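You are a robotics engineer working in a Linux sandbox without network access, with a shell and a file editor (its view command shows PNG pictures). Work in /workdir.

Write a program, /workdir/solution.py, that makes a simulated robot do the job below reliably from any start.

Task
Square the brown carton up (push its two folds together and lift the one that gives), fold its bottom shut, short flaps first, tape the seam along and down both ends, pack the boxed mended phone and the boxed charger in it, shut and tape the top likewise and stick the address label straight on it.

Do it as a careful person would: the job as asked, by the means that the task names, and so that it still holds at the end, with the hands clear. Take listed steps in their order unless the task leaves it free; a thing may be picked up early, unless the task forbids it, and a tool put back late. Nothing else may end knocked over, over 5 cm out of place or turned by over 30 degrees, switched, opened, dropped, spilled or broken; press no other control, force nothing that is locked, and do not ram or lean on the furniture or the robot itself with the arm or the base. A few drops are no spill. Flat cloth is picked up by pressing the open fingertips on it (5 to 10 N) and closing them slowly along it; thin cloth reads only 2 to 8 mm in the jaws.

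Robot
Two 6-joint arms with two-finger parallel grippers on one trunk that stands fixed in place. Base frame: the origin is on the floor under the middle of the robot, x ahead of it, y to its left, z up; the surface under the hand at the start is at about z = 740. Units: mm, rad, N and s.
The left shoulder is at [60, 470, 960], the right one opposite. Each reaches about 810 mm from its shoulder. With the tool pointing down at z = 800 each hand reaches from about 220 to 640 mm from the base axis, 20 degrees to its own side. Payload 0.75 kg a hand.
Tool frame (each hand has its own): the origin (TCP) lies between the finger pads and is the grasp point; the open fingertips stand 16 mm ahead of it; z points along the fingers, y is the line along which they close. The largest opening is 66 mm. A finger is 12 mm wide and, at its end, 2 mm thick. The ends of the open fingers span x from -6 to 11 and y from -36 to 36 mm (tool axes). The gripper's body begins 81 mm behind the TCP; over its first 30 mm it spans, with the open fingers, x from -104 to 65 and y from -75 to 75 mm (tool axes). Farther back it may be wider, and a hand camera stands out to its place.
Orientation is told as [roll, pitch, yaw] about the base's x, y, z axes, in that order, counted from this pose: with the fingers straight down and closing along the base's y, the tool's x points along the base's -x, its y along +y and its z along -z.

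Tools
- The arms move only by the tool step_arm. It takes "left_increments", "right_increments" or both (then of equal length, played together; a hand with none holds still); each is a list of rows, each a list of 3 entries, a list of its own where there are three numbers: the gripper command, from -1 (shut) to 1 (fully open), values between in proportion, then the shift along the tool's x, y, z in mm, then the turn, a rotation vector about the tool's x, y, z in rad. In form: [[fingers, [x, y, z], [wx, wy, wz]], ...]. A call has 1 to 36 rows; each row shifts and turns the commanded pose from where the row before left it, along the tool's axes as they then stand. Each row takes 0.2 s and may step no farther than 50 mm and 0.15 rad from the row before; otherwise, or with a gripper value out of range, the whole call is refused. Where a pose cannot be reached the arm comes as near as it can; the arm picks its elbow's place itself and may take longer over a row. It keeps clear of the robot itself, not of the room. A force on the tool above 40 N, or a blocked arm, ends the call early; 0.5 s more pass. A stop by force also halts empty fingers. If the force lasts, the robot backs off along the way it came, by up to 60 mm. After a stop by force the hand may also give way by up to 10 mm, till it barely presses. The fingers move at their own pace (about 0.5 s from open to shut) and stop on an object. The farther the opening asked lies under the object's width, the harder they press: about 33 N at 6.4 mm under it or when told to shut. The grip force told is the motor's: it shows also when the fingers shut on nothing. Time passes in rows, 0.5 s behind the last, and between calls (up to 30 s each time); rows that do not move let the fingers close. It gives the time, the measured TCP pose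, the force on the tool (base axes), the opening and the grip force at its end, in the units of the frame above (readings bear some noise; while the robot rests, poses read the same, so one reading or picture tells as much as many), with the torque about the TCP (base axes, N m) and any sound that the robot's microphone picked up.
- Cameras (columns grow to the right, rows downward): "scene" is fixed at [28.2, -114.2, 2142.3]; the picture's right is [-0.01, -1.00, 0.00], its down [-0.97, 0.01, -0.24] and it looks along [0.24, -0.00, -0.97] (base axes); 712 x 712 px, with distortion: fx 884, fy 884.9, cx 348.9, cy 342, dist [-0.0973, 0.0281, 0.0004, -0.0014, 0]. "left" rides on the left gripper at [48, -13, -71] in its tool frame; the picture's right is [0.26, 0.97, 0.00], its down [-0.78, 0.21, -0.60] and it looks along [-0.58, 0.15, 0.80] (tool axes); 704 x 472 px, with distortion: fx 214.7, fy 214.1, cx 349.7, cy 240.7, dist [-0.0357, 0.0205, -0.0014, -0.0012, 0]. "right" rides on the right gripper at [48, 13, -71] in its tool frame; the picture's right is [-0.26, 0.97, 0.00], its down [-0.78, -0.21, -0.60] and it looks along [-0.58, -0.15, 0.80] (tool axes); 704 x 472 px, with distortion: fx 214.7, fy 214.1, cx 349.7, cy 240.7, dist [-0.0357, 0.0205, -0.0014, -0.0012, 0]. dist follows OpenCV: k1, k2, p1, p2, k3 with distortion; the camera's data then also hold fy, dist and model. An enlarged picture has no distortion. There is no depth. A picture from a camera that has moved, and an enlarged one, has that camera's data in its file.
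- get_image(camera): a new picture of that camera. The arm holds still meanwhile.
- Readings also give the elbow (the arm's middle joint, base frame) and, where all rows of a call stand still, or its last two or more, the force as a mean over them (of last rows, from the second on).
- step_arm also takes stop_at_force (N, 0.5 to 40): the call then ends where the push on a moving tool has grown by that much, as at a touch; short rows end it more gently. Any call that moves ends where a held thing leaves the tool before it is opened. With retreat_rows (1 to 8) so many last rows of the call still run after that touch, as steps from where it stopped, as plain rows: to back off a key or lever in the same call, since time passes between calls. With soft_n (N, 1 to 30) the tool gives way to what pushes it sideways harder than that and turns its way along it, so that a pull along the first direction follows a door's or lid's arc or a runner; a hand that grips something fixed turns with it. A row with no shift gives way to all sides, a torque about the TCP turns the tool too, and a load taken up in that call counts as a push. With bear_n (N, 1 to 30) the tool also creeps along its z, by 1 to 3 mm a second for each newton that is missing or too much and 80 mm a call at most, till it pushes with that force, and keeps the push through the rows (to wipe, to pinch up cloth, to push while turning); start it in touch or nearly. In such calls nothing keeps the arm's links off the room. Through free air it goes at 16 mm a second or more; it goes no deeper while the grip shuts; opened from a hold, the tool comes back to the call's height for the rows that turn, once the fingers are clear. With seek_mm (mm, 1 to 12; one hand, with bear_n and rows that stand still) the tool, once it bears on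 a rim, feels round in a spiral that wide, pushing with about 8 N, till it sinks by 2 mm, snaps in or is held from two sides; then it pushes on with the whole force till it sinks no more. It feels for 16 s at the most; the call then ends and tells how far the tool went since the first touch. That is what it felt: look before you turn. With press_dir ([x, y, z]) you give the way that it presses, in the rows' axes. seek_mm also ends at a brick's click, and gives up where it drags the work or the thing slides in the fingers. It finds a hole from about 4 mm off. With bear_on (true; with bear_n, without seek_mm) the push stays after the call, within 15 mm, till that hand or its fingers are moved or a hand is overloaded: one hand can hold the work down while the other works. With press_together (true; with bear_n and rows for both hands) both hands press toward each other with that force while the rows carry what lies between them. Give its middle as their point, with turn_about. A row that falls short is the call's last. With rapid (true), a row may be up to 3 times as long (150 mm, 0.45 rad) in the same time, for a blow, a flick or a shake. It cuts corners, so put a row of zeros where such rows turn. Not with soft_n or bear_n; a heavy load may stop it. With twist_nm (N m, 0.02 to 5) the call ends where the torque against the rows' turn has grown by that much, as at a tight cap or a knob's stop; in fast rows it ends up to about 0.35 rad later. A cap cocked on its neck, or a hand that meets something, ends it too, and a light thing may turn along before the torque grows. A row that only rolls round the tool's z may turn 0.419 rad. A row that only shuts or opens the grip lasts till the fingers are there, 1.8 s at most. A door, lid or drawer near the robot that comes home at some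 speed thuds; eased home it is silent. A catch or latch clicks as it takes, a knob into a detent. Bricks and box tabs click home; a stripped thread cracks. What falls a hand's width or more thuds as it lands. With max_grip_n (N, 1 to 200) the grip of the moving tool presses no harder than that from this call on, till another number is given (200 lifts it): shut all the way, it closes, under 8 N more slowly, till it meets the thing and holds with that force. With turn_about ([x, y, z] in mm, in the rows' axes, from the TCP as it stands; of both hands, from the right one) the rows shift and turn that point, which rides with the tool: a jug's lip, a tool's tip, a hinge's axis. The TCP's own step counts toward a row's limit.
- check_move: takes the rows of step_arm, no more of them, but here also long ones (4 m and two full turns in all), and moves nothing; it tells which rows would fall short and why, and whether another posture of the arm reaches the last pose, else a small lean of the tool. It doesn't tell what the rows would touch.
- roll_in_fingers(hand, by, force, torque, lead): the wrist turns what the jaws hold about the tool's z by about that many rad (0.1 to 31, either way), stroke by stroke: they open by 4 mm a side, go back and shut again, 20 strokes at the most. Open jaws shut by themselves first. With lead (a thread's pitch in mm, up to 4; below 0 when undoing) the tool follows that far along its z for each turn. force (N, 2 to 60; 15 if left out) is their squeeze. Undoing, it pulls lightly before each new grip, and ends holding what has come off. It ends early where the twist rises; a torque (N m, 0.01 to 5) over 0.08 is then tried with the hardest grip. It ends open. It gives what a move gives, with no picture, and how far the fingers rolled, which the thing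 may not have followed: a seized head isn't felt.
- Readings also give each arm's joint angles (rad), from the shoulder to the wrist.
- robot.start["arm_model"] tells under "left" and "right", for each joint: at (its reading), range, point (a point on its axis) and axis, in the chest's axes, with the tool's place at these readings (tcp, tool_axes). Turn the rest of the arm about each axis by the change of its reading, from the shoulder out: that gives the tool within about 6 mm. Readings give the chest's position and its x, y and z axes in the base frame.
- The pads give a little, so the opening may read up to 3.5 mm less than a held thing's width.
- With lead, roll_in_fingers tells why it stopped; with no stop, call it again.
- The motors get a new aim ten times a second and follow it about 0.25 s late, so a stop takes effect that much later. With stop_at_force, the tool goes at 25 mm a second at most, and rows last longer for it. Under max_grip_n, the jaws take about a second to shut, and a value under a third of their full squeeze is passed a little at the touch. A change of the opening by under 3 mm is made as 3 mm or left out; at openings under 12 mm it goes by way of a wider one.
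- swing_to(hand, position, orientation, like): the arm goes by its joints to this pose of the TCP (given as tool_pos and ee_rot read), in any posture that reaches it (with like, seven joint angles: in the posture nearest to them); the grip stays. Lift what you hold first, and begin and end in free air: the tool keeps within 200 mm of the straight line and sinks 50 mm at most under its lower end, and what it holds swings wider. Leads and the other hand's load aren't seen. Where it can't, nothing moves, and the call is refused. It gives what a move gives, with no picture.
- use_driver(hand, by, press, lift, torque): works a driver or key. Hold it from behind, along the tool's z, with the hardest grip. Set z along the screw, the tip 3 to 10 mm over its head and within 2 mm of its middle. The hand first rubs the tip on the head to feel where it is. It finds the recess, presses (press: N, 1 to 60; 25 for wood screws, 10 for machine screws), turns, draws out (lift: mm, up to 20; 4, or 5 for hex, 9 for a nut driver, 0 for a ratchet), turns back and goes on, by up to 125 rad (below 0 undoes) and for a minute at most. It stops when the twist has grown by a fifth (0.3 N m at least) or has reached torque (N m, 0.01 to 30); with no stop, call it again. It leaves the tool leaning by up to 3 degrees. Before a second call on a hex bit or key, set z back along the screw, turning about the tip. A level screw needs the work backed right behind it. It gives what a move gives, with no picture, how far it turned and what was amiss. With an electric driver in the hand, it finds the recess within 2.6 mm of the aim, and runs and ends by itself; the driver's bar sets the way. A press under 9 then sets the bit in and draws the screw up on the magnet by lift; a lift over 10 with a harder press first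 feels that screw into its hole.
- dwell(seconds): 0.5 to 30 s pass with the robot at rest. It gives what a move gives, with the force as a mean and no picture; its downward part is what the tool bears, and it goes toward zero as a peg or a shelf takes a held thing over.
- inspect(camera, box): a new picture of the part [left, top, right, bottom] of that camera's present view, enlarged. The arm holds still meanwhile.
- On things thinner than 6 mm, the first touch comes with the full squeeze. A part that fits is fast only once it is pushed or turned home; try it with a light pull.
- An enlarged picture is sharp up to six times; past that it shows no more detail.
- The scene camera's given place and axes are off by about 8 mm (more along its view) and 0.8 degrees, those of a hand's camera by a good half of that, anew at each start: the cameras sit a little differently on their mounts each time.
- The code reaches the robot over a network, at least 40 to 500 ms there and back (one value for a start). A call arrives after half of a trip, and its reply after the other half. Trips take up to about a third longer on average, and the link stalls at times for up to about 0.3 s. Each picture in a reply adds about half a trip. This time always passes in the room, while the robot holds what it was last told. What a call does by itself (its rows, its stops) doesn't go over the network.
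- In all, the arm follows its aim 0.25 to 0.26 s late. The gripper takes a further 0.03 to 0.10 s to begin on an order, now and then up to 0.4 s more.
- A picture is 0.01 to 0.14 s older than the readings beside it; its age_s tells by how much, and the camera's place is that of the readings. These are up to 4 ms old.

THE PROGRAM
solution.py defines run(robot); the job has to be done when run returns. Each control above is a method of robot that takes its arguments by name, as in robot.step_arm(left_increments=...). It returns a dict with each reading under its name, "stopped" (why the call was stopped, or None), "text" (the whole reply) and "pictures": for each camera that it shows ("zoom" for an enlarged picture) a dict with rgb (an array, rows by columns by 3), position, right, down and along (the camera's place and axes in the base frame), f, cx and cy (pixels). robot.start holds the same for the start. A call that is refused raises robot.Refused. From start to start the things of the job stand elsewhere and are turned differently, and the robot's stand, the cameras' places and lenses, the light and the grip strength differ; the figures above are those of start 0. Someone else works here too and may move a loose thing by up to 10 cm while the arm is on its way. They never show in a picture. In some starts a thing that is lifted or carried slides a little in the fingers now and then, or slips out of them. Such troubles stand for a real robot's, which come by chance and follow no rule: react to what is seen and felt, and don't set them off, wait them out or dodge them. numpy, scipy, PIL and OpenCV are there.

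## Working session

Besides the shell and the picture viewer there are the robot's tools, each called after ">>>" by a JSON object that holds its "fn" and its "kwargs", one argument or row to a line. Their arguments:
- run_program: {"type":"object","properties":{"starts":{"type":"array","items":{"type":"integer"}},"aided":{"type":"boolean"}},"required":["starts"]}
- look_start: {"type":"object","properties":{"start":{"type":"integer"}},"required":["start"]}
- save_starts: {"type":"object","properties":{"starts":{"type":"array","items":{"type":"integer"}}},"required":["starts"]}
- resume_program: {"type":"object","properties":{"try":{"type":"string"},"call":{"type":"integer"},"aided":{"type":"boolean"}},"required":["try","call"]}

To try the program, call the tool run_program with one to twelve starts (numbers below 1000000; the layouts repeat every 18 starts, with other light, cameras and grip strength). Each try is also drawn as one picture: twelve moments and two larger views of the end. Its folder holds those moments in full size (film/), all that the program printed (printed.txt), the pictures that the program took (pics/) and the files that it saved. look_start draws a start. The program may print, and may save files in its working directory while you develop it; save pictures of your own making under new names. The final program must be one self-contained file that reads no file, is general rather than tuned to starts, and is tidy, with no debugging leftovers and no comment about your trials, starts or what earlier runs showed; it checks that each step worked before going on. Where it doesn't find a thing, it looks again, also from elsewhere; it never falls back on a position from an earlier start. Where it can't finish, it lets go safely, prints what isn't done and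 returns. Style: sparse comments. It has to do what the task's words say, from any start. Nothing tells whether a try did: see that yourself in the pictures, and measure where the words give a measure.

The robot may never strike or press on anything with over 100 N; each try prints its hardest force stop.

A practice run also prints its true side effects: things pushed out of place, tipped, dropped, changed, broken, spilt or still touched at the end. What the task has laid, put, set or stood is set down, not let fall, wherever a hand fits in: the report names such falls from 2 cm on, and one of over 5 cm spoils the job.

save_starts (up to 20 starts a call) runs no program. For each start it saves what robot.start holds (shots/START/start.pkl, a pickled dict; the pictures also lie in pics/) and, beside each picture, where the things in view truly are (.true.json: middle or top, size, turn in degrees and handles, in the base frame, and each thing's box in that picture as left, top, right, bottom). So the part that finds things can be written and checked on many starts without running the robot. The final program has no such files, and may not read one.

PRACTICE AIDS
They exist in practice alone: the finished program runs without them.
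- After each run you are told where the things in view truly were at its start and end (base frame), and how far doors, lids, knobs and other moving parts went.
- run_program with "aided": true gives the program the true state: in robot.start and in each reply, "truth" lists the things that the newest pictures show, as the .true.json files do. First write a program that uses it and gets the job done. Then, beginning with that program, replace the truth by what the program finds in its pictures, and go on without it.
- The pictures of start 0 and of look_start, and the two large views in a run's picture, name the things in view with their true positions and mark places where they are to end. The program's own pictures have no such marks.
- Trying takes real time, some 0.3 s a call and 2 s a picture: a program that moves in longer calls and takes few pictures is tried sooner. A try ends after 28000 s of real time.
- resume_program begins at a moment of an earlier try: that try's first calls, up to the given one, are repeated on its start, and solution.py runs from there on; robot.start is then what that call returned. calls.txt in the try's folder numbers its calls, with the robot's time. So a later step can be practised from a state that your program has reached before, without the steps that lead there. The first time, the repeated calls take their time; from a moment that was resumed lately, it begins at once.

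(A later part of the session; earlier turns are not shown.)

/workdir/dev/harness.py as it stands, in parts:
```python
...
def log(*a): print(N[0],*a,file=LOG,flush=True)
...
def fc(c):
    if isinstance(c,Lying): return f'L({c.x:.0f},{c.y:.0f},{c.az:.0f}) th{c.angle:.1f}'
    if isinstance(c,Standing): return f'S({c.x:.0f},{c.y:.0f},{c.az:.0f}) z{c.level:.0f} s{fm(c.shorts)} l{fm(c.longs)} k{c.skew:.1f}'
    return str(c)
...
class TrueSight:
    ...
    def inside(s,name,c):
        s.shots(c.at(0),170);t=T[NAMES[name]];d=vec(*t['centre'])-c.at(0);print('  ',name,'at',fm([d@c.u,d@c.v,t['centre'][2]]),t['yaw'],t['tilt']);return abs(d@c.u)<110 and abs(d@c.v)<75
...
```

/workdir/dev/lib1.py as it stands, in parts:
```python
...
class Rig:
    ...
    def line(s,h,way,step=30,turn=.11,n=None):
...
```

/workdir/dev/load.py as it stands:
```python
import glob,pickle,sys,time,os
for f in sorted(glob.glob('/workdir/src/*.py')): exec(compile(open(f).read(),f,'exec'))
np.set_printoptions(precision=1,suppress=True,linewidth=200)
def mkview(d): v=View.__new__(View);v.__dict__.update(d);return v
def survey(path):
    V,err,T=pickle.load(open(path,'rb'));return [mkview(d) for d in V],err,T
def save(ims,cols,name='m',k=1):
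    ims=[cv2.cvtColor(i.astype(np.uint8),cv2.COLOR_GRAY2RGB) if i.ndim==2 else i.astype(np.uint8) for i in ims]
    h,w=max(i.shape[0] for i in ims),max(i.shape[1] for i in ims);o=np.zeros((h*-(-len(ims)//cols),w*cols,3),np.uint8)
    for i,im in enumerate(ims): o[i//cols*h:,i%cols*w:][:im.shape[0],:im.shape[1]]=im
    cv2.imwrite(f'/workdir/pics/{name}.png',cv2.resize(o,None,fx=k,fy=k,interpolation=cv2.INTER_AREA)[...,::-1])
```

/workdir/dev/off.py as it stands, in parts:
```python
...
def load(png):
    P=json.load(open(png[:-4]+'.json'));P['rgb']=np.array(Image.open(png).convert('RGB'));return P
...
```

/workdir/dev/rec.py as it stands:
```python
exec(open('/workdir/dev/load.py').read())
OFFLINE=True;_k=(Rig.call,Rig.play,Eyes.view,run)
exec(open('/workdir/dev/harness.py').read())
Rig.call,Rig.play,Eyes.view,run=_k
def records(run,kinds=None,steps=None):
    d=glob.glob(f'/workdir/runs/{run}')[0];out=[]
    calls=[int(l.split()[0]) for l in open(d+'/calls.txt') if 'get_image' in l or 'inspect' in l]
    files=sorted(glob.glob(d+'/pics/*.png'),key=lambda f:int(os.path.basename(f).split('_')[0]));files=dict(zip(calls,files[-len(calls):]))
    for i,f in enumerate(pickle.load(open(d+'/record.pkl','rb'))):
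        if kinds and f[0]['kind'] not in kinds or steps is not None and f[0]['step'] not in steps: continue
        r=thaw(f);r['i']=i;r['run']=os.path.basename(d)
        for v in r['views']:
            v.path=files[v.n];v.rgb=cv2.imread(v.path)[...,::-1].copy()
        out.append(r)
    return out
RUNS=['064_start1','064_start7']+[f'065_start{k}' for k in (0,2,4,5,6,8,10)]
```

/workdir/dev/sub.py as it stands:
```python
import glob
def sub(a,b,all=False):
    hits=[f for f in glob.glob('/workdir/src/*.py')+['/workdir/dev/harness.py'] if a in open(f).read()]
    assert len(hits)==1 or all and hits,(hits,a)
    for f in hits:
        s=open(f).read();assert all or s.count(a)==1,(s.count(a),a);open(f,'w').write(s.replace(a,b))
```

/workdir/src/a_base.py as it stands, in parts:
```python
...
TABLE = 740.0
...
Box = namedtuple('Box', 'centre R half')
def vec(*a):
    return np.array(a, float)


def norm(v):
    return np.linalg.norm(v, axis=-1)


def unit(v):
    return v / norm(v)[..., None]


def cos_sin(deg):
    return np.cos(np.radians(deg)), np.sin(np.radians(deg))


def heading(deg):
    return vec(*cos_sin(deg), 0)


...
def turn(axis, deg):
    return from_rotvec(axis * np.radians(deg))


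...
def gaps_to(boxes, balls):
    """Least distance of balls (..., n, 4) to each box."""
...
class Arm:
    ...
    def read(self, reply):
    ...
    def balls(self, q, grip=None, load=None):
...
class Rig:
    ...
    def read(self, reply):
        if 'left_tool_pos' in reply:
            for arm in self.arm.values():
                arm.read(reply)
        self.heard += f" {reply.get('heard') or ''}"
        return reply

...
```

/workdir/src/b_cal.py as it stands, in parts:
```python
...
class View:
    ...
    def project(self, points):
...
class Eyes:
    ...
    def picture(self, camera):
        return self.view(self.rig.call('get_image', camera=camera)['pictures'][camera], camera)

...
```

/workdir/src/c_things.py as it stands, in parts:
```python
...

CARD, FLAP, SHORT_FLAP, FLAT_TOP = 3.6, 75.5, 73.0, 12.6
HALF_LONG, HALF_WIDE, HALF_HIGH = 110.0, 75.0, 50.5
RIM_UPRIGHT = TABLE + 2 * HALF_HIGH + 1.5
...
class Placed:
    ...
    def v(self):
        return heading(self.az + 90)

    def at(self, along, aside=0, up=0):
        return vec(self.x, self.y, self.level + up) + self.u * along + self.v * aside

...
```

View /workdir/pics/m.png

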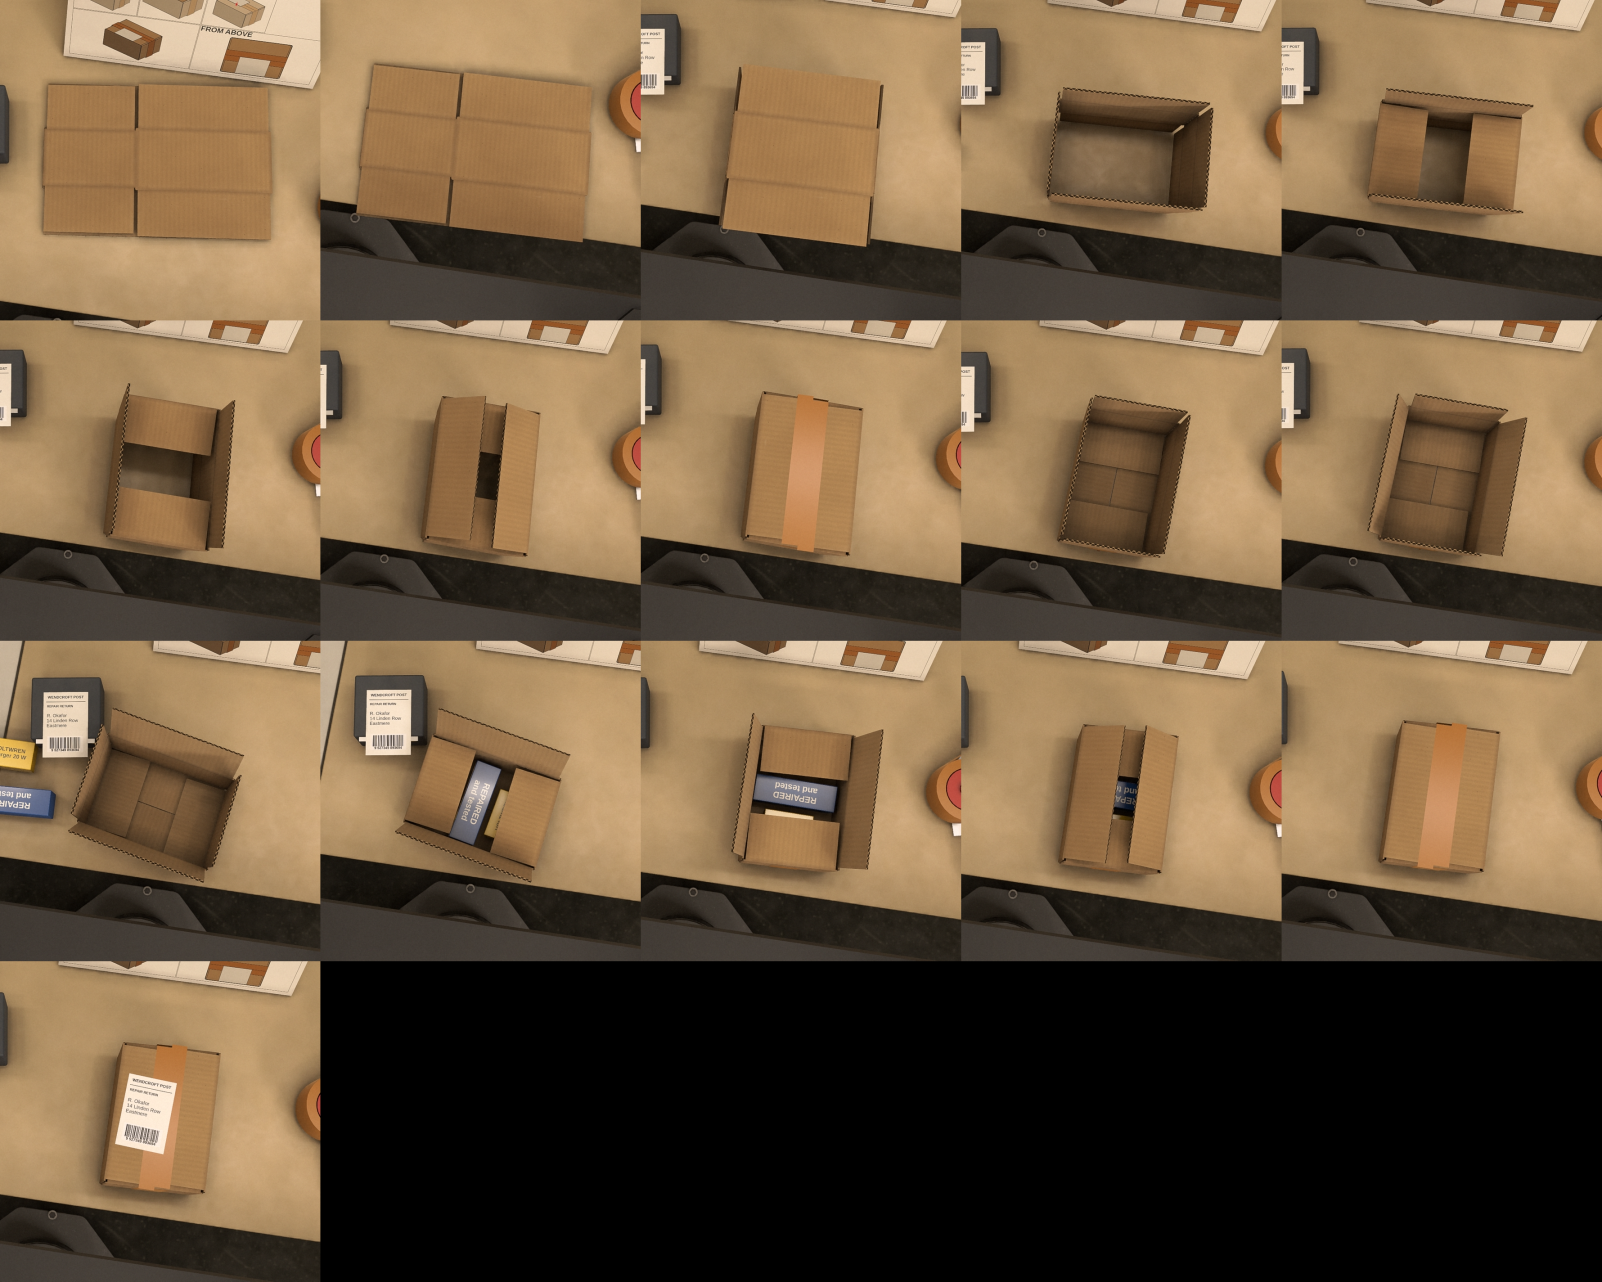

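```bash
cd /workdir && python3 - <<'E'
exec(open('/workdir/dev/rec.py').read())
R=records('065_start4')
ims=[R[i]['views'][k].rgb for i,k in((4,1),(5,0),(48,0),(55,0),(56,0),(27,1),(28,0),(30,0),(31,0),(32,0),(81,1),(83,1))]
save(ims,3,k=.75)
E
```

```text
(no output)
```

View /workdir/pics/m.png

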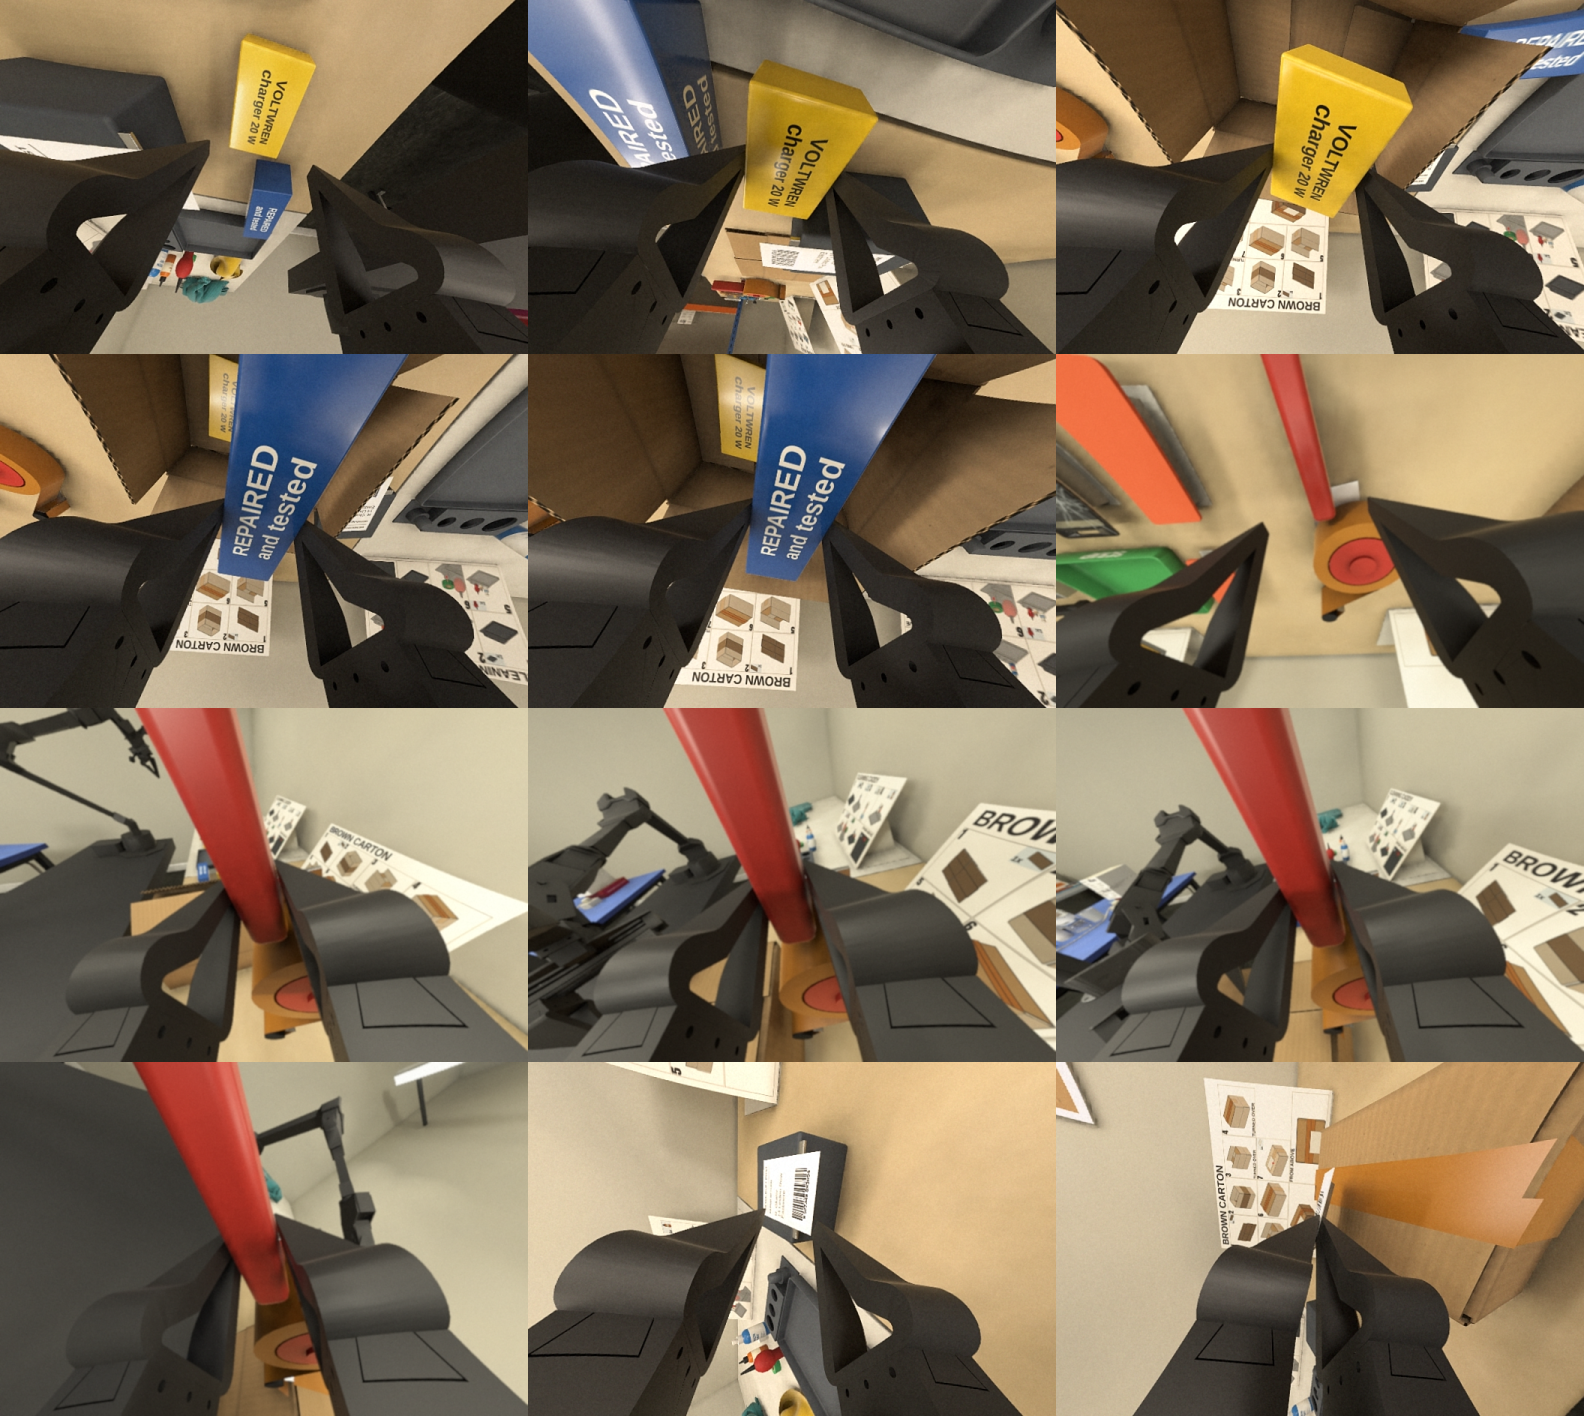

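```bash
cd /workdir && python3 - <<'E'
exec(open('/workdir/dev/rec.py').read())
R=records('065_start6',['carton','label','gun','survey'])
def show(r,names=None):
    for k,t in r['truth'].items():
        if names and not any(n in k for n in names): continue
        print(' ',k,{a:b for a,b in t.items() if a in('centre','size','yaw','pivot','now','handles','top')})
show(R[0],['brown','wall','flap','gun','label','leaf','boxed'])
for r in R:
    if r['step']==4 and r['kind']=='carton': last=r
print(fc(last['result']));show(last,['brown','wall','flap'])
E
```

```text
  brown carton {'centre': [404.0, -190.0, 742.0], 'size': [220.0, 101.0, 4.0], 'yaw': -90.0}
  boxed mended phone {'centre': [298.0, 17.0, 765.0], 'size': [140.0, 45.0, 50.0], 'yaw': 150.0}
  boxed charger {'centre': [384.0, 160.0, 755.0], 'size': [85.0, 50.0, 30.0], 'yaw': 1.0}
  address label {'centre': [515.0, 55.0, 815.0], 'size': [76.0, 114.0, 0.0], 'yaw': -90.0}
  red tape gun {'centre': [394.0, -571.0, 769.0], 'size': [307.0, 125.0, 58.0], 'yaw': 10.0, 'handles': [[305.0, -604.0, 769.0]]}
S(350,-109,-90) z916 s[93 93] l[0 0] k1.6
  brown carton {'centre': [273.0, -107.0, 866.0], 'size': [220.0, 101.0, 4.0], 'yaw': -90.0}
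```

```bash
cd /workdir && python3 - <<'E'
exec(open('/workdir/dev/rec.py').read())
R=records('065_start6',['carton','survey'])
print(list(R[0]['truth']));print(list(R[8]['truth']))
import json
for x in json.load(open('shots/6/pics/000_scene.true.json')): print({k:v for k,v in x.items() if k in('name','centre','size','pivot','axis')})
E
```

```text
['brown carton', 'boxed mended phone', 'inside', 'boxed charger', 'address label', 'red tape gun', 'red dust blower', 'orange press pad', 'press pad rest']
['brown carton', 'boxed mended phone', 'inside', 'boxed charger', 'address label', 'red tape gun', 'red dust blower', 'orange press pad', 'press pad rest']Traceback (most recent call last):
  File "<stdin>", line 5, in <module>
AttributeError: 'str' object has no attribute 'items'
```

```bash
cd /workdir && python3 - <<'E'
exec(open('/workdir/dev/rec.py').read())
import json
t=json.load(open('shots/6/pics/000_scene.true.json'))
for x in t.get('things',t): 
    if 'carton' in x['name'] or 'feeder' in x['name'] or 'leaf' in x['name']: print(x['name'][-18:],*[x.get(k) for k in('centre','size','pivot')])
for run in RUNS:
    R=records(run,['carton'],[4]);print(run,len(R[-1]['truth']),[k for k in R[-1]['truth'] if 'flap' in k or 'wall' in k][:3])
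R=records('065_start4',['carton'],[4]);r=R[-1];c=r['result'];print(fc(c))
for k,x in r['truth'].items():
    if 'flap' in k or 'wall' in k:
        f=lambda p:(lambda d:vec(d@c.u,d@c.v,d[2]))(vec(*p)-c.at(0))
        print(k,f(x['centre']),x.get('size'),f(x['pivot']),x['now'])
E
```

```text
brown carton [404.0, -190.0, 742.0] [220.0, 101.0, 4.0] None
rown carton inside None [208.0, 138.0] None
n carton back wall [405.0, -340.0, 751.0] None [406.0, -450.0, 749.0]
n back bottom flap [316.0, -340.0, 751.0] None [355.0, -340.0, 751.0]
rton back top flap [494.0, -339.0, 751.0] None [456.0, -339.0, 751.0]
n carton left wall [404.0, -155.0, 748.0] None [404.0, -230.0, 749.0]
 front bottom flap [315.0, -190.0, 742.0] None [353.0, -190.0, 742.0]
n left bottom flap [319.0, -155.0, 748.0] None [357.0, -155.0, 748.0]
ton front top flap [493.0, -189.0, 742.0] None [455.0, -189.0, 742.0]
rton left top flap [489.0, -154.0, 748.0] None [450.0, -154.0, 748.0]
label feeder [541.0, 55.0, 777.0] [120.0, 118.0, 75.0] None
leaflet [769.0, -285.0, 873.0] [420.0, 193.0, 265.0] None
064_start1 9 []
064_start7 8 []
065_start0 8 []
065_start2 12 []
065_start4 6 []
065_start5 9 []
065_start6 9 []
065_start8 8 []
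065_start10 6 []
S(368,-128,-88) z916 s[93 93] l[0 0] k1.5
```

```bash
cd /workdir && cat > src/e_fit.py <<'E'


# ----------------------------------------------- fitting shapes to pictures

CORNERS = np.array(list(product((-1, 1), repeat=3)))
EDGES = np.array([(i, j) for i in range(8) for j in range(i) if i ^ j in (1, 2, 4)])

Shape = namedtuple('Shape', 'boxes lines', defaults=(np.zeros((0, 2, 3)),))
Fit = namedtuple('Fit', 'x score count')


def segments(shape):
    return np.vstack([shape.lines] + [(box.centre + CORNERS * box.half @ box.R.T)[EDGES] for box in shape.boxes])


def ring(centre, R, radius, count=16):
    points = centre + np.array([heading(a) for a in np.linspace(0, 360, count + 1)]) * radius @ R.T
    return np.stack([points[:-1], points[1:]], 1)


def hidden(points, eye, boxes, balls=()):
    """Which points lie behind boxes or balls."""
    out = np.zeros(len(points), bool)
    for box in boxes:
        t = (np.outer([-1, 1], np.maximum(box.half - 0.4, 0))[:, None] - (points - box.centre) @ box.R) / ((eye - points) @ box.R + 1e-9)
        out |= np.maximum(t.min(0).max(-1), 0) < np.minimum(t.max(0).min(-1), 1)
    rays = unit(points - eye)
    for *centre, radius in balls:
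        along = np.clip(rays @ (centre - eye), 0, norm(points - eye))
        out |= norm(eye + rays * along[:, None] - centre) < radius
    return out


def tones(rgb):
    """Brightness and two colour differences, all independent of the light's strength."""
    r, g, b = np.moveaxis(np.log(cv2.GaussianBlur(rgb.astype(np.float32), (0, 0), 0.7) + 15), -1, 0)
    return np.dstack([(r + g + b) / 3, 2 * (r - g), 1.2 * (g - b)])


def sample(image, pixels):
    flat = pixels.reshape(-1, 2).astype(np.float32)
    padded = np.vstack([flat, np.zeros((-len(flat) % 1000, 2), np.float32)]).reshape(-1, 1000, 2)
    values = cv2.remap(image, padded, None, cv2.INTER_LINEAR).reshape(padded.shape[0] * 1000, -1)
    return values[:len(flat)].reshape(pixels.shape[:-1] + (-1,))


class Edges:
    """The edges in a view; image replaces its colours, and what the balls cover is left out."""

    def __init__(self, view, image=None, balls=(), faint=0.012):
        self.view, self.balls, self.faint = view, balls, faint
        self.image = tones(view.rgb) if image is None else image.astype(np.float32).reshape(*image.shape[:2], -1)

    def pieces(self, shape, length):
        """The shape's edges in short pieces: the segment and the stretch of it for each one that is in view."""
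        lines = segments(shape)
        counts = np.round(norm(lines[:, 1] - lines[:, 0]) / length + 0.1).astype(int)
        index = np.repeat(np.arange(len(lines)), counts)
        t = (np.concatenate([np.arange(n) for n in counts])[:, None] + np.linspace(0.1, 0.9, 9)) / counts[index, None]
        points = on_lines(lines, index, t[:, ::4])
        pixels = self.view.project(points)
        seen = (self.view.inside(pixels, 4).all(1) & (norm(pixels[:, 2] - pixels[:, 0]) > 4)
                & ~hidden(points.reshape(-1, 3), self.view.c, shape.boxes, self.balls).reshape(-1, 3).any(1))
        return index[seen], t[seen]

    def peaks(self, pixels, normals, reach):
        """Offsets and strengths of the edges that run along each piece."""
        offsets = np.arange(-reach - 2, reach + 3)
        profile = sample(self.image, pixels[:, :, None] + normals[:, None, None] * offsets[:, None]).mean(1)
        slope = norm(profile[:, 2:] - profile[:, :-2]) / 2
        before, here, after = slope[:, :-2], slope[:, 1:-1], slope[:, 2:]
        strength = (here > before) * (here >= after) * here ** 2 / (here ** 2 + self.faint ** 2)
        places = offsets[2:-2] + np.clip((after - before) / (4 * here - 2 * after - 2 * before + 1e-9), -0.5, 0.5)
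        best = np.argsort(-strength, 1)[:, :8]
        return np.take_along_axis(places, best, 1), np.take_along_axis(strength, best, 1)

    def linearised(self, shapes, reach, length):
        """Per piece: how it shifts from the first shape to the others, and the edges near it."""
        index, t = self.pieces(shapes[0], length)
        if not len(index):
            return None
        pixels = self.view.project(on_lines(segments(shapes[0]), index, t))
        normals = unit(pixels[:, -1] - pixels[:, 0]) @ [[0, 1], [-1, 0]]
        shifts = [((self.view.project(on_lines(segments(shape), index, t[:, 4:5]))[:, 0] - pixels[:, 4]) * normals).sum(1)
                  for shape in shapes[1:]]
        return np.array(shifts).reshape(-1, len(index)).T, *self.peaks(pixels, normals, reach)

    def directions(self, blur):
        """Each pixel's nearby edges as a vector of twice their angle."""
        smooth = cv2.GaussianBlur(self.image, (0, 0), 1).reshape(self.image.shape)
        dy, dx = np.gradient(smooth, axis=(0, 1))
        tensor = cv2.GaussianBlur(np.dstack([dx * dx - dy * dy, 2 * dx * dy, dx * dx + dy * dy])
                                  .reshape(*dx.shape[:2], 3, -1).sum(-1), (0, 0), 1.5)
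        return cv2.GaussianBlur(tensor[..., :2] / (tensor[..., 2:] + self.faint ** 2), (0, 0), blur)


def on_lines(lines, index, t):
    return lines[index, None, 0] + (lines[index, None, 1] - lines[index, None, 0]) * t[..., None]


def refine(pictures, shape, x, spread, rounds=((14, 2.5), (8, 1.5), (5, 0.9)), length=12, guess=None):
    """The parameters near x at which the shape's edges best lie on those of the pictures."""
    random, spread = np.random.default_rng(0), vec(*spread)
    x, guess = vec(*x), vec(*x if guess is None else guess)
    for reach, width in rounds:
        shapes = [shape(*x + dx) for dx in np.vstack([0 * x, np.diag(spread * 0.05)])]
        parts = [part for picture in pictures for part in [picture.linearised(shapes, reach, length)] if part]
        if not parts:
            return Fit(x, 0, 0)
        J, places, strengths = map(np.vstack, zip(*parts))
        grid = np.arange(-4 * reach - 4, 4 * reach + 5) / 4
        table = (strengths[..., None] * np.exp(-0.5 * ((grid - places[..., None]) / width) ** 2)).max(1)
        table[:, [0, -1]] = 0

        def support(steps):
            columns = np.clip(np.rint((steps @ J.T / 0.05 - grid[0]) * 4).astype(int), 0, len(grid) - 1)
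            return table[np.arange(len(J)), columns].sum(-1)

        step, scatter = 0 * x, np.eye(len(x)) * min(1, reach / 10) ** 2
        for _ in range(9):
            steps = np.vstack([step, random.multivariate_normal(step, scatter, 500)])
            gain = support(steps) - 0.5 * ((steps + (x - guess) / spread) ** 2).sum(1)
            best = steps[np.argsort(-gain)[:40]]
            step, scatter = best[0], np.cov(best.T) * 1.2 + np.eye(len(x)) * 1e-5
        x = x + step * spread
    return Fit(x, support(step) / len(J), len(J))


def search(picture, shape, place, reach, turns, count=4, step=5):
    """The likeliest x, y and azimuth around a place for a shape that keeps its form."""
    view, centre = picture.view, vec(*place[:2], 0)
    index, t = picture.pieces(shape, 12)
    ends = on_lines(segments(shape), index, t[:, 3:6:2])[::len(index) // 150 + 1] - centre
    field = picture.directions(0.5 * step * view.f[0] / norm(view.c - centre - Z * TABLE))
    offsets = np.arange(-(reach // step), reach // step + 1) * step
    shifts = np.array([centre + vec(dx, dy, 0) for dx, dy in product(offsets, repeat=2)])
    found = []
    for angle in turns:
        points = ends @ turn(Z, angle).T
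        dx, dy = unit(np.diff(view.project(points + centre), axis=1)[:, 0]).T
        scores = (sample(field, view.project(points.mean(1) + shifts[:, None])) * np.c_[dy * dy - dx * dx, -2 * dx * dy]).sum((1, 2))
        found += [(scores[k], *shifts[k, :2], place[2] + angle) for k in np.argsort(-scores)[:25]]
    out = []
    for _, *x in sorted(found, reverse=True):
        if len(out) < count and all(norm((vec(*x) - other) * (1, 1, 1.5)) > 2.5 * step for other in out):
            out.append(x)
    return out
E
cat > src/f_sight.py <<'E'


# ------------------------------------------------------------------- sight

def carton_shape(middle, u, v, angle, upper, lower):
    """Walls and flaps as slabs; the flaps' angles go -u, +u, -v, +v."""
    up, boxes = np.cross(u, v), []
    w = u * cos_sin(angle)[0] + v * cos_sin(angle)[1]
    side = np.cross(w, up)
    walls = [(u * HALF_LONG * s, side * s, w, HALF_WIDE, CARD) for s in (-1, 1)] + [(w * HALF_WIDE * s, v * s, u, HALF_LONG, 0) for s in (-1, 1)]
    for (offset, out, along, half, drop), *angles in zip(walls, upper, lower):
        centre = middle + offset + out * CARD / 2
        boxes.append(Box(centre, np.array([along, out, up]).T, vec(half + WALL_MORE, CARD / 2, HALF_HIGH - drop * WALL_DROP)))
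        for end, (c, s) in zip((up, -up), map(cos_sin, angles)):
            d, length = end * c - out * s, SHORT_LENGTH if drop else FLAP
            boxes.append(Box(centre + end * (HALF_HIGH - drop) + d * length / 2, np.array([along, out * c + end * s, d]).T,
                             vec(half - (SHORT_LESS if drop else LONG_LESS), CARD / 2, length / 2)))
    return Shape(boxes)


WALL_MORE, WALL_DROP, SHORT_LENGTH, SHORT_LESS, LONG_LESS = 0, 0, 76, 3, 0


def lying_shape(x, y, az, angle):
    c, s = cos_sin(angle)
    return carton_shape(vec(x, y, TABLE + CARD + HALF_WIDE * s) + heading(az) * HALF_WIDE * c, heading(az), Z, angle, [0] * 4, [0] * 4)


def standing_shape(level, x, y, az, skew, *flaps):
    return carton_shape(vec(x, y, level - HALF_HIGH), heading(az), heading(az + 90), 90 - skew, flaps, [90 * (level == RIM_UPRIGHT)] * 4)
E
cat >> dev/rec.py <<'E'
def draw(pic,shape,k=1,col=(0,255,255),im=None,length=12):
    if im is None: im=cv2.resize(pic.view.rgb,None,fx=k,fy=k,interpolation=cv2.INTER_CUBIC)
    i,t=pic.pieces(shape,length)
    for p in pic.view.project(on_lines(segments(shape),i,t[:,2:7:4])): cv2.line(im,*[tuple(((q+.5)*k*16-8).astype(int)) for q in p],col,1,cv2.LINE_AA,4)
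    return im
def model(c):
    if isinstance(c,Lying): return lying_shape,list(c),(6,6,2,4)
    return (lambda *x:standing_shape(c.level,*x)),[c.x,c.y,c.az,c.skew,*c.shorts,*c.longs],(6,6,2,2,6,6,6,6)
E
python3 - <<'E'
exec(open('/workdir/dev/rec.py').read())
R={r['i']:r for r in records('065_start4',['carton'])};ims=[]
for i in (7,12,15,18,24,34,44,61):
    r=R[i];f,x,sp=model(r['result']);P=Edges(r['views'][0]);t=time.time();F=refine([P],f,x,sp);print(fc(r['result']),F.x-x,round(F.score,2),F.count,round(time.time()-t,2))
    ims.append(draw(P,f(*F.x),1.5)[200:870,130:930])
save(ims[:4]+ims[6:],2)
E
```

```text
L(503,-60,-83) th2.0 [2.1 3.1 0.2 1.5] 0.58 432 0.07
L(362,-120,-89) th92.1 [ 2.2 -4.6  0.5  2.7] 0.55 286 0.05
S(370,-123,-88) z916 s[0 0] l[0 0] k0.6 [ 4.6  2.2  0.6 -0.2  0.4  0.   0.1  0.3] 0.65 464 0.08
S(368,-128,-88) z916 s[93 93] l[0 0] k1.5 [ 1.   2.7 -0.  -0.2 -8.8 -2.1  2.5 -2.2] 0.59 334 0.07
S(381,-145,1) z916 s[93 93] l[53 53] k2.6 [ 2.1  1.8  0.3 -0.1 -2.2 -4.   0.8  1. ] 0.59 309 0.06
S(381,-143,1) z916 s[93 93] l[90 90] k2.6 [ 1.6  3.2  0.2 -0.4  0.4  2.2 -0.1  5.7] 0.42 306 0.06
S(376,-6,78) z842 s[0 0] l[-20 -20] k-2.6 [ 2.3  3.4  0.2 -0.  -0.4  0.3  0.2  4.3] 0.65 343 0.07
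S(373,-11,78) z842 s[93 93] l[-20 -20] k-2.5 [ 2.6  1.7  0.7  0.  -7.7  0.1  0.4  4. ] 0.64 365 0.07
```

View /workdir/pics/m.png

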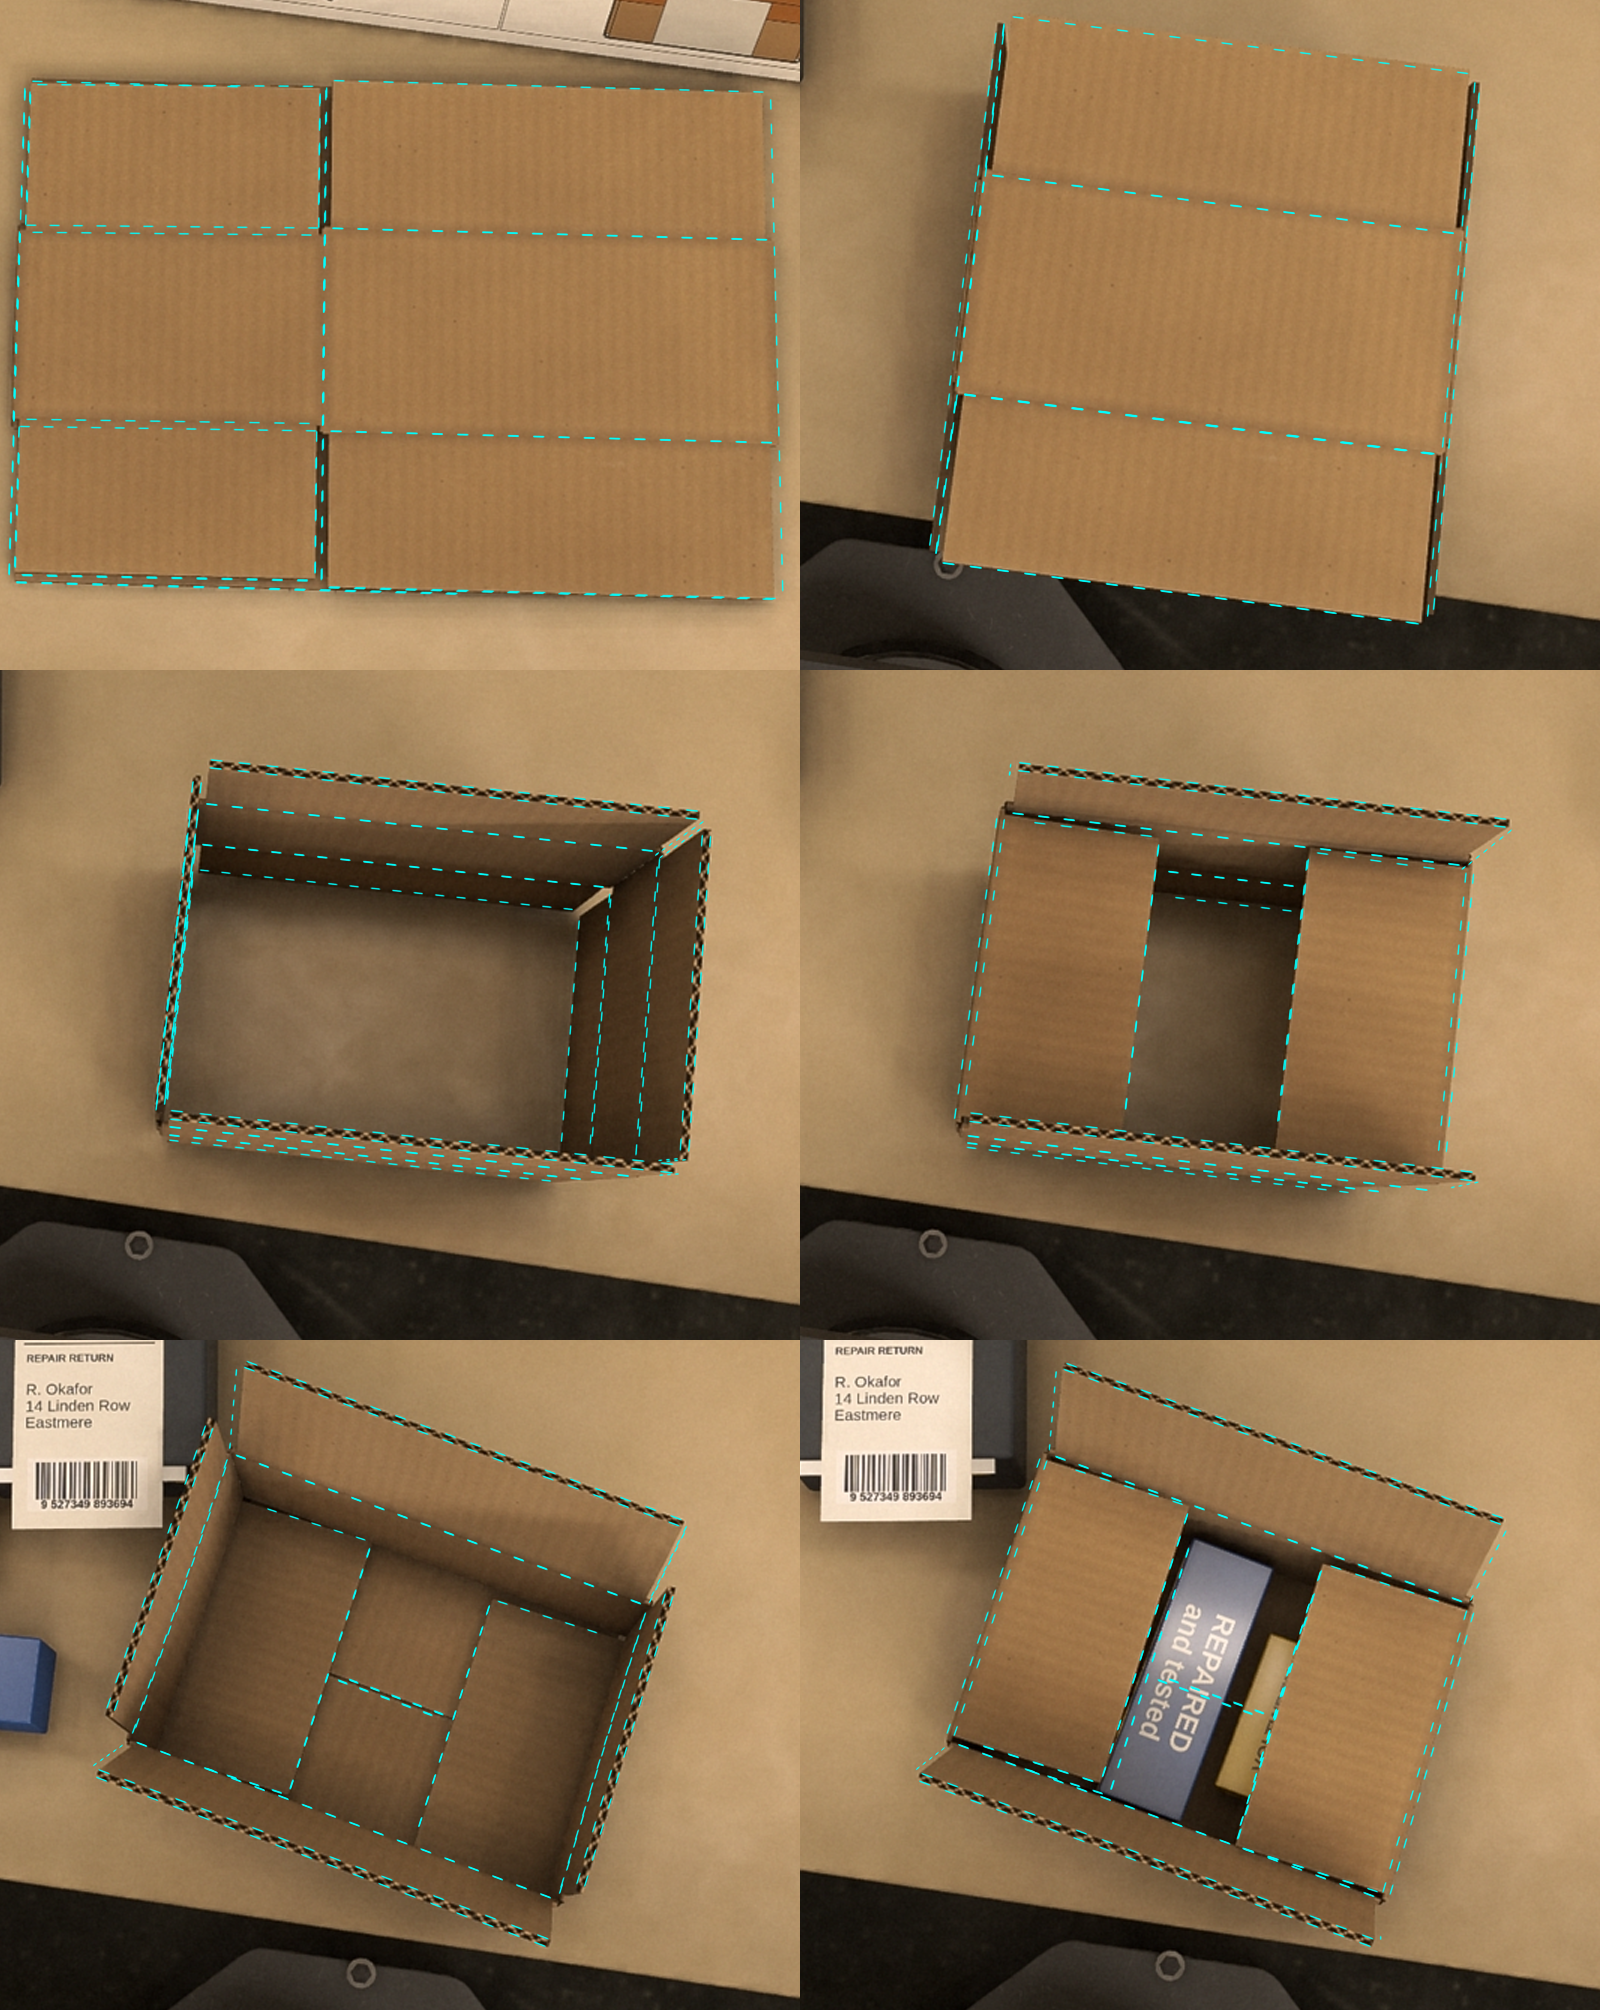

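```bash
cd /workdir
python3 - <<'E'
exec(open('/workdir/dev/rec.py').read())
D=[]
for run in RUNS:
    seen=set()
    for r in records(run,['carton']):
        k=fc(r['result'])
        if k in seen or r['step'] in(16,17): continue
        seen.add(k);f,x,sp=model(r['result']);P=Edges(r['views'][0]);P.view.rgb=None;D.append([P,f,refine([P],f,x,sp).x,sp])
D=D[::3];print(len(D))
def total():
    return np.mean([refine([P],f,x,sp,((5,1.2),(4,.8))).score for P,f,x,sp in D])
for name,vals in (('LONG_LESS',(0,1,2,3,4)),('SHORT_LESS',(2,3,4,5)),('SHORT_LENGTH',(73,74.5,76,77.5)),('FLAP',(73.5,74.5,75.5,76.5,77.5)),('WALL_MORE',(0,1,2,3.6)),('WALL_DROP',(0,1))):
    s=[]
    for v in vals: globals()[name]=v;s.append(total())
    globals()[name]=vals[np.argmax(s)];print(name,globals()[name],[round(k,3) for k in s])
E
```

```text
44
LONG_LESS 3 [np.float64(0.58), np.float64(0.581), np.float64(0.594), np.float64(0.608), np.float64(0.59)]
SHORT_LESS 3 [np.float64(0.597), np.float64(0.608), np.float64(0.59), np.float64(0.581)]
SHORT_LENGTH 76 [np.float64(0.575), np.float64(0.593), np.float64(0.608), np.float64(0.594)]
FLAP 76.5 [np.float64(0.6), np.float64(0.601), np.float64(0.608), np.float64(0.612), np.float64(0.611)]
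WALL_MORE 1 [np.float64(0.612), np.float64(0.62), np.float64(0.618), np.float64(0.605)]
WALL_DROP 1 [np.float64(0.62), np.float64(0.631)]
```

```bash
cd /workdir && python3 - <<'E'
exec(open('dev/sub.py').read())
sub("vec(half + WALL_MORE, CARD / 2, HALF_HIGH - drop * WALL_DROP)","vec(half + 1.5, CARD / 2, HALF_HIGH - drop)")
sub("""            d, length = end * c - out * s, SHORT_LENGTH if drop else FLAP
            boxes.append(Box(centre + end * (HALF_HIGH - drop) + d * length / 2, np.array([along, out * c + end * s, d]).T,
                             vec(half - (SHORT_LESS if drop else LONG_LESS), CARD / 2, length / 2)))
""","""            d = end * c - out * s
            boxes.append(Box(centre + end * (HALF_HIGH - drop) + d * 38, np.array([along, out * c + end * s, d]).T,
                             vec(half - 3, CARD / 2, 38)))
""")
sub("WALL_MORE, WALL_DROP, SHORT_LENGTH, SHORT_LESS, LONG_LESS = 0, 0, 76, 3, 0\n\n\n","")
sub("CARD, FLAP, SHORT_FLAP, FLAT_TOP = 3.6, 75.5, 73.0, 12.6","CARD, FLAP, FLAT_TOP = 3.6, 75.5, 12.6")
sub("""        return index[seen], t[seen]""","""        if len(shape.boxes) > 1:
            seen &= (gaps_to(shape.boxes, np.c_[points[:, 1], np.zeros(len(t))][:, None]) < 0.5).sum(1) < 2
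        return index[seen], t[seen]""")
E
python3 - <<'E'
exec(open('/workdir/dev/rec.py').read())
for run in RUNS:
    seen=set();E=[];S=[];bad=[];M=[];prev=None
    for r in records(run,['carton']):
        c=r['result'];k=fc(c)
        if k in seen: continue
        seen.add(k);f,x,sp=model(c);P=Edges(r['views'][0]);F=refine([P],f,x,sp);E.append((F.x-x)[:4]);S.append(F.score)
        if prev is not None and (type(prev) is not type(c) or prev[3:6]!=c[3:6] and np.abs(np.hstack(prev[3:6])-np.hstack(c[3:6])).max()>10):
            g=prev._replace(x=c.x,y=c.y,az=c.az);f2,x2,sp2=model(g)
            M.append(F.score-max(refine([P],f2,list(p)+x2[3:],sp2).score for p in search(P,f2(*x2),x2,60,[-4,0,4],3)))
        prev=c
    E=np.array(E);np.set_printoptions(precision=1);print(run,'mean',E.mean(0),'sd',E.std(0),'max',abs(E-E.mean(0)).max(0));print('  ',(100*np.array(S)).astype(int),(100*np.array(M)).astype(int))
E
```

```text
064_start1 mean [ 0.6 -0.  -0.   0.1] sd [0.5 0.6 0.2 0.3] max [0.9 1.4 0.4 0.9]
   [84 82 79 80 76 79 74 61 82 69 75 73 67 77 54 50] [39 40 14 30  0 35  4 10 45  1]
064_start7 mean [1.4 3.3 0.5 0.1] sd [0.7 0.5 0.3 0.2] max [1.3 0.9 0.5 0.5]
   [87 85 81 76 74 76 76 49 55 82 76 73 73 75 80 56 53] [31 29 16 33  0 28 12 10 50  2]
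065_start0 mean [8.4 0.1 0.  0.2] sd [0.8 0.4 0.4 0.5] max [1.5 0.9 0.8 1.4]
   [85 85 72 76 74 74 76 45 47 79 66 74 71 69 64 76 53 52] [ 25  34  18  31 -11  28  -5   9  40   0]
065_start2 mean [-0.4  1.4  0.2  0.1] sd [0.8 0.7 0.3 0.3] max [1.4 1.4 0.6 0.9]
   [79 80 79 79 73 76 71 57 54 77 69 69 69 71 71 76 56 60] [28 43 14 29  2 24 13 11 33  0]
065_start4 mean [ 3.3  2.3  0.3 -0.1] sd [0.4 0.6 0.3 0.2] max [1.  1.5 0.4 0.6]
   [83 89 83 78 77 78 73 46 82 78 70 69 73 79 47 48] [35 35 19 29 -4 28 15  8 37 -7]
065_start5 mean [ 3.8 -1.5 -0.4 -0.1] sd [0.7 0.6 0.3 0.4] max [1.3 1.5 0.5 1. ]
   [80 82 65 73 80 71 68 49 86 75 74 76 73 71 80 55 59] [27 28 20 28 -4 38 13 10 43 -2]
065_start6 mean [-2.2 -1.  -0.2 -0.1] sd [0.7 0.5 0.3 0.2] max [1.3 1.2 0.4 0.3]
   [79 82 74 69 67 73 66 52 77 81 84 69 76 76 51 53] [26 23 14 21  5 22 14  6 35 -2]
065_start8 mean [-4.2 -1.2  0.  -0.2] sd [0.7 0.5 0.2 0.7] max [1.3 0.9 0.5 2.2]
   [75 80 66 71 68 74 66 46 78 70 77 73 68 66 44 43] [18 32 16 29 -2 35  2  9 38  0]
065_start10 mean [ 4.4 -1.8 -0.3  0.1] sd [0.7 0.4 0.3 0.3] max [1.7 0.8 0.5 1. ]
   [49 83 68 68 77 71 73 43 78 72 70 69 68 80 47 59] [ 28  24  27  38 -14  29  15  12  43  -4]
```

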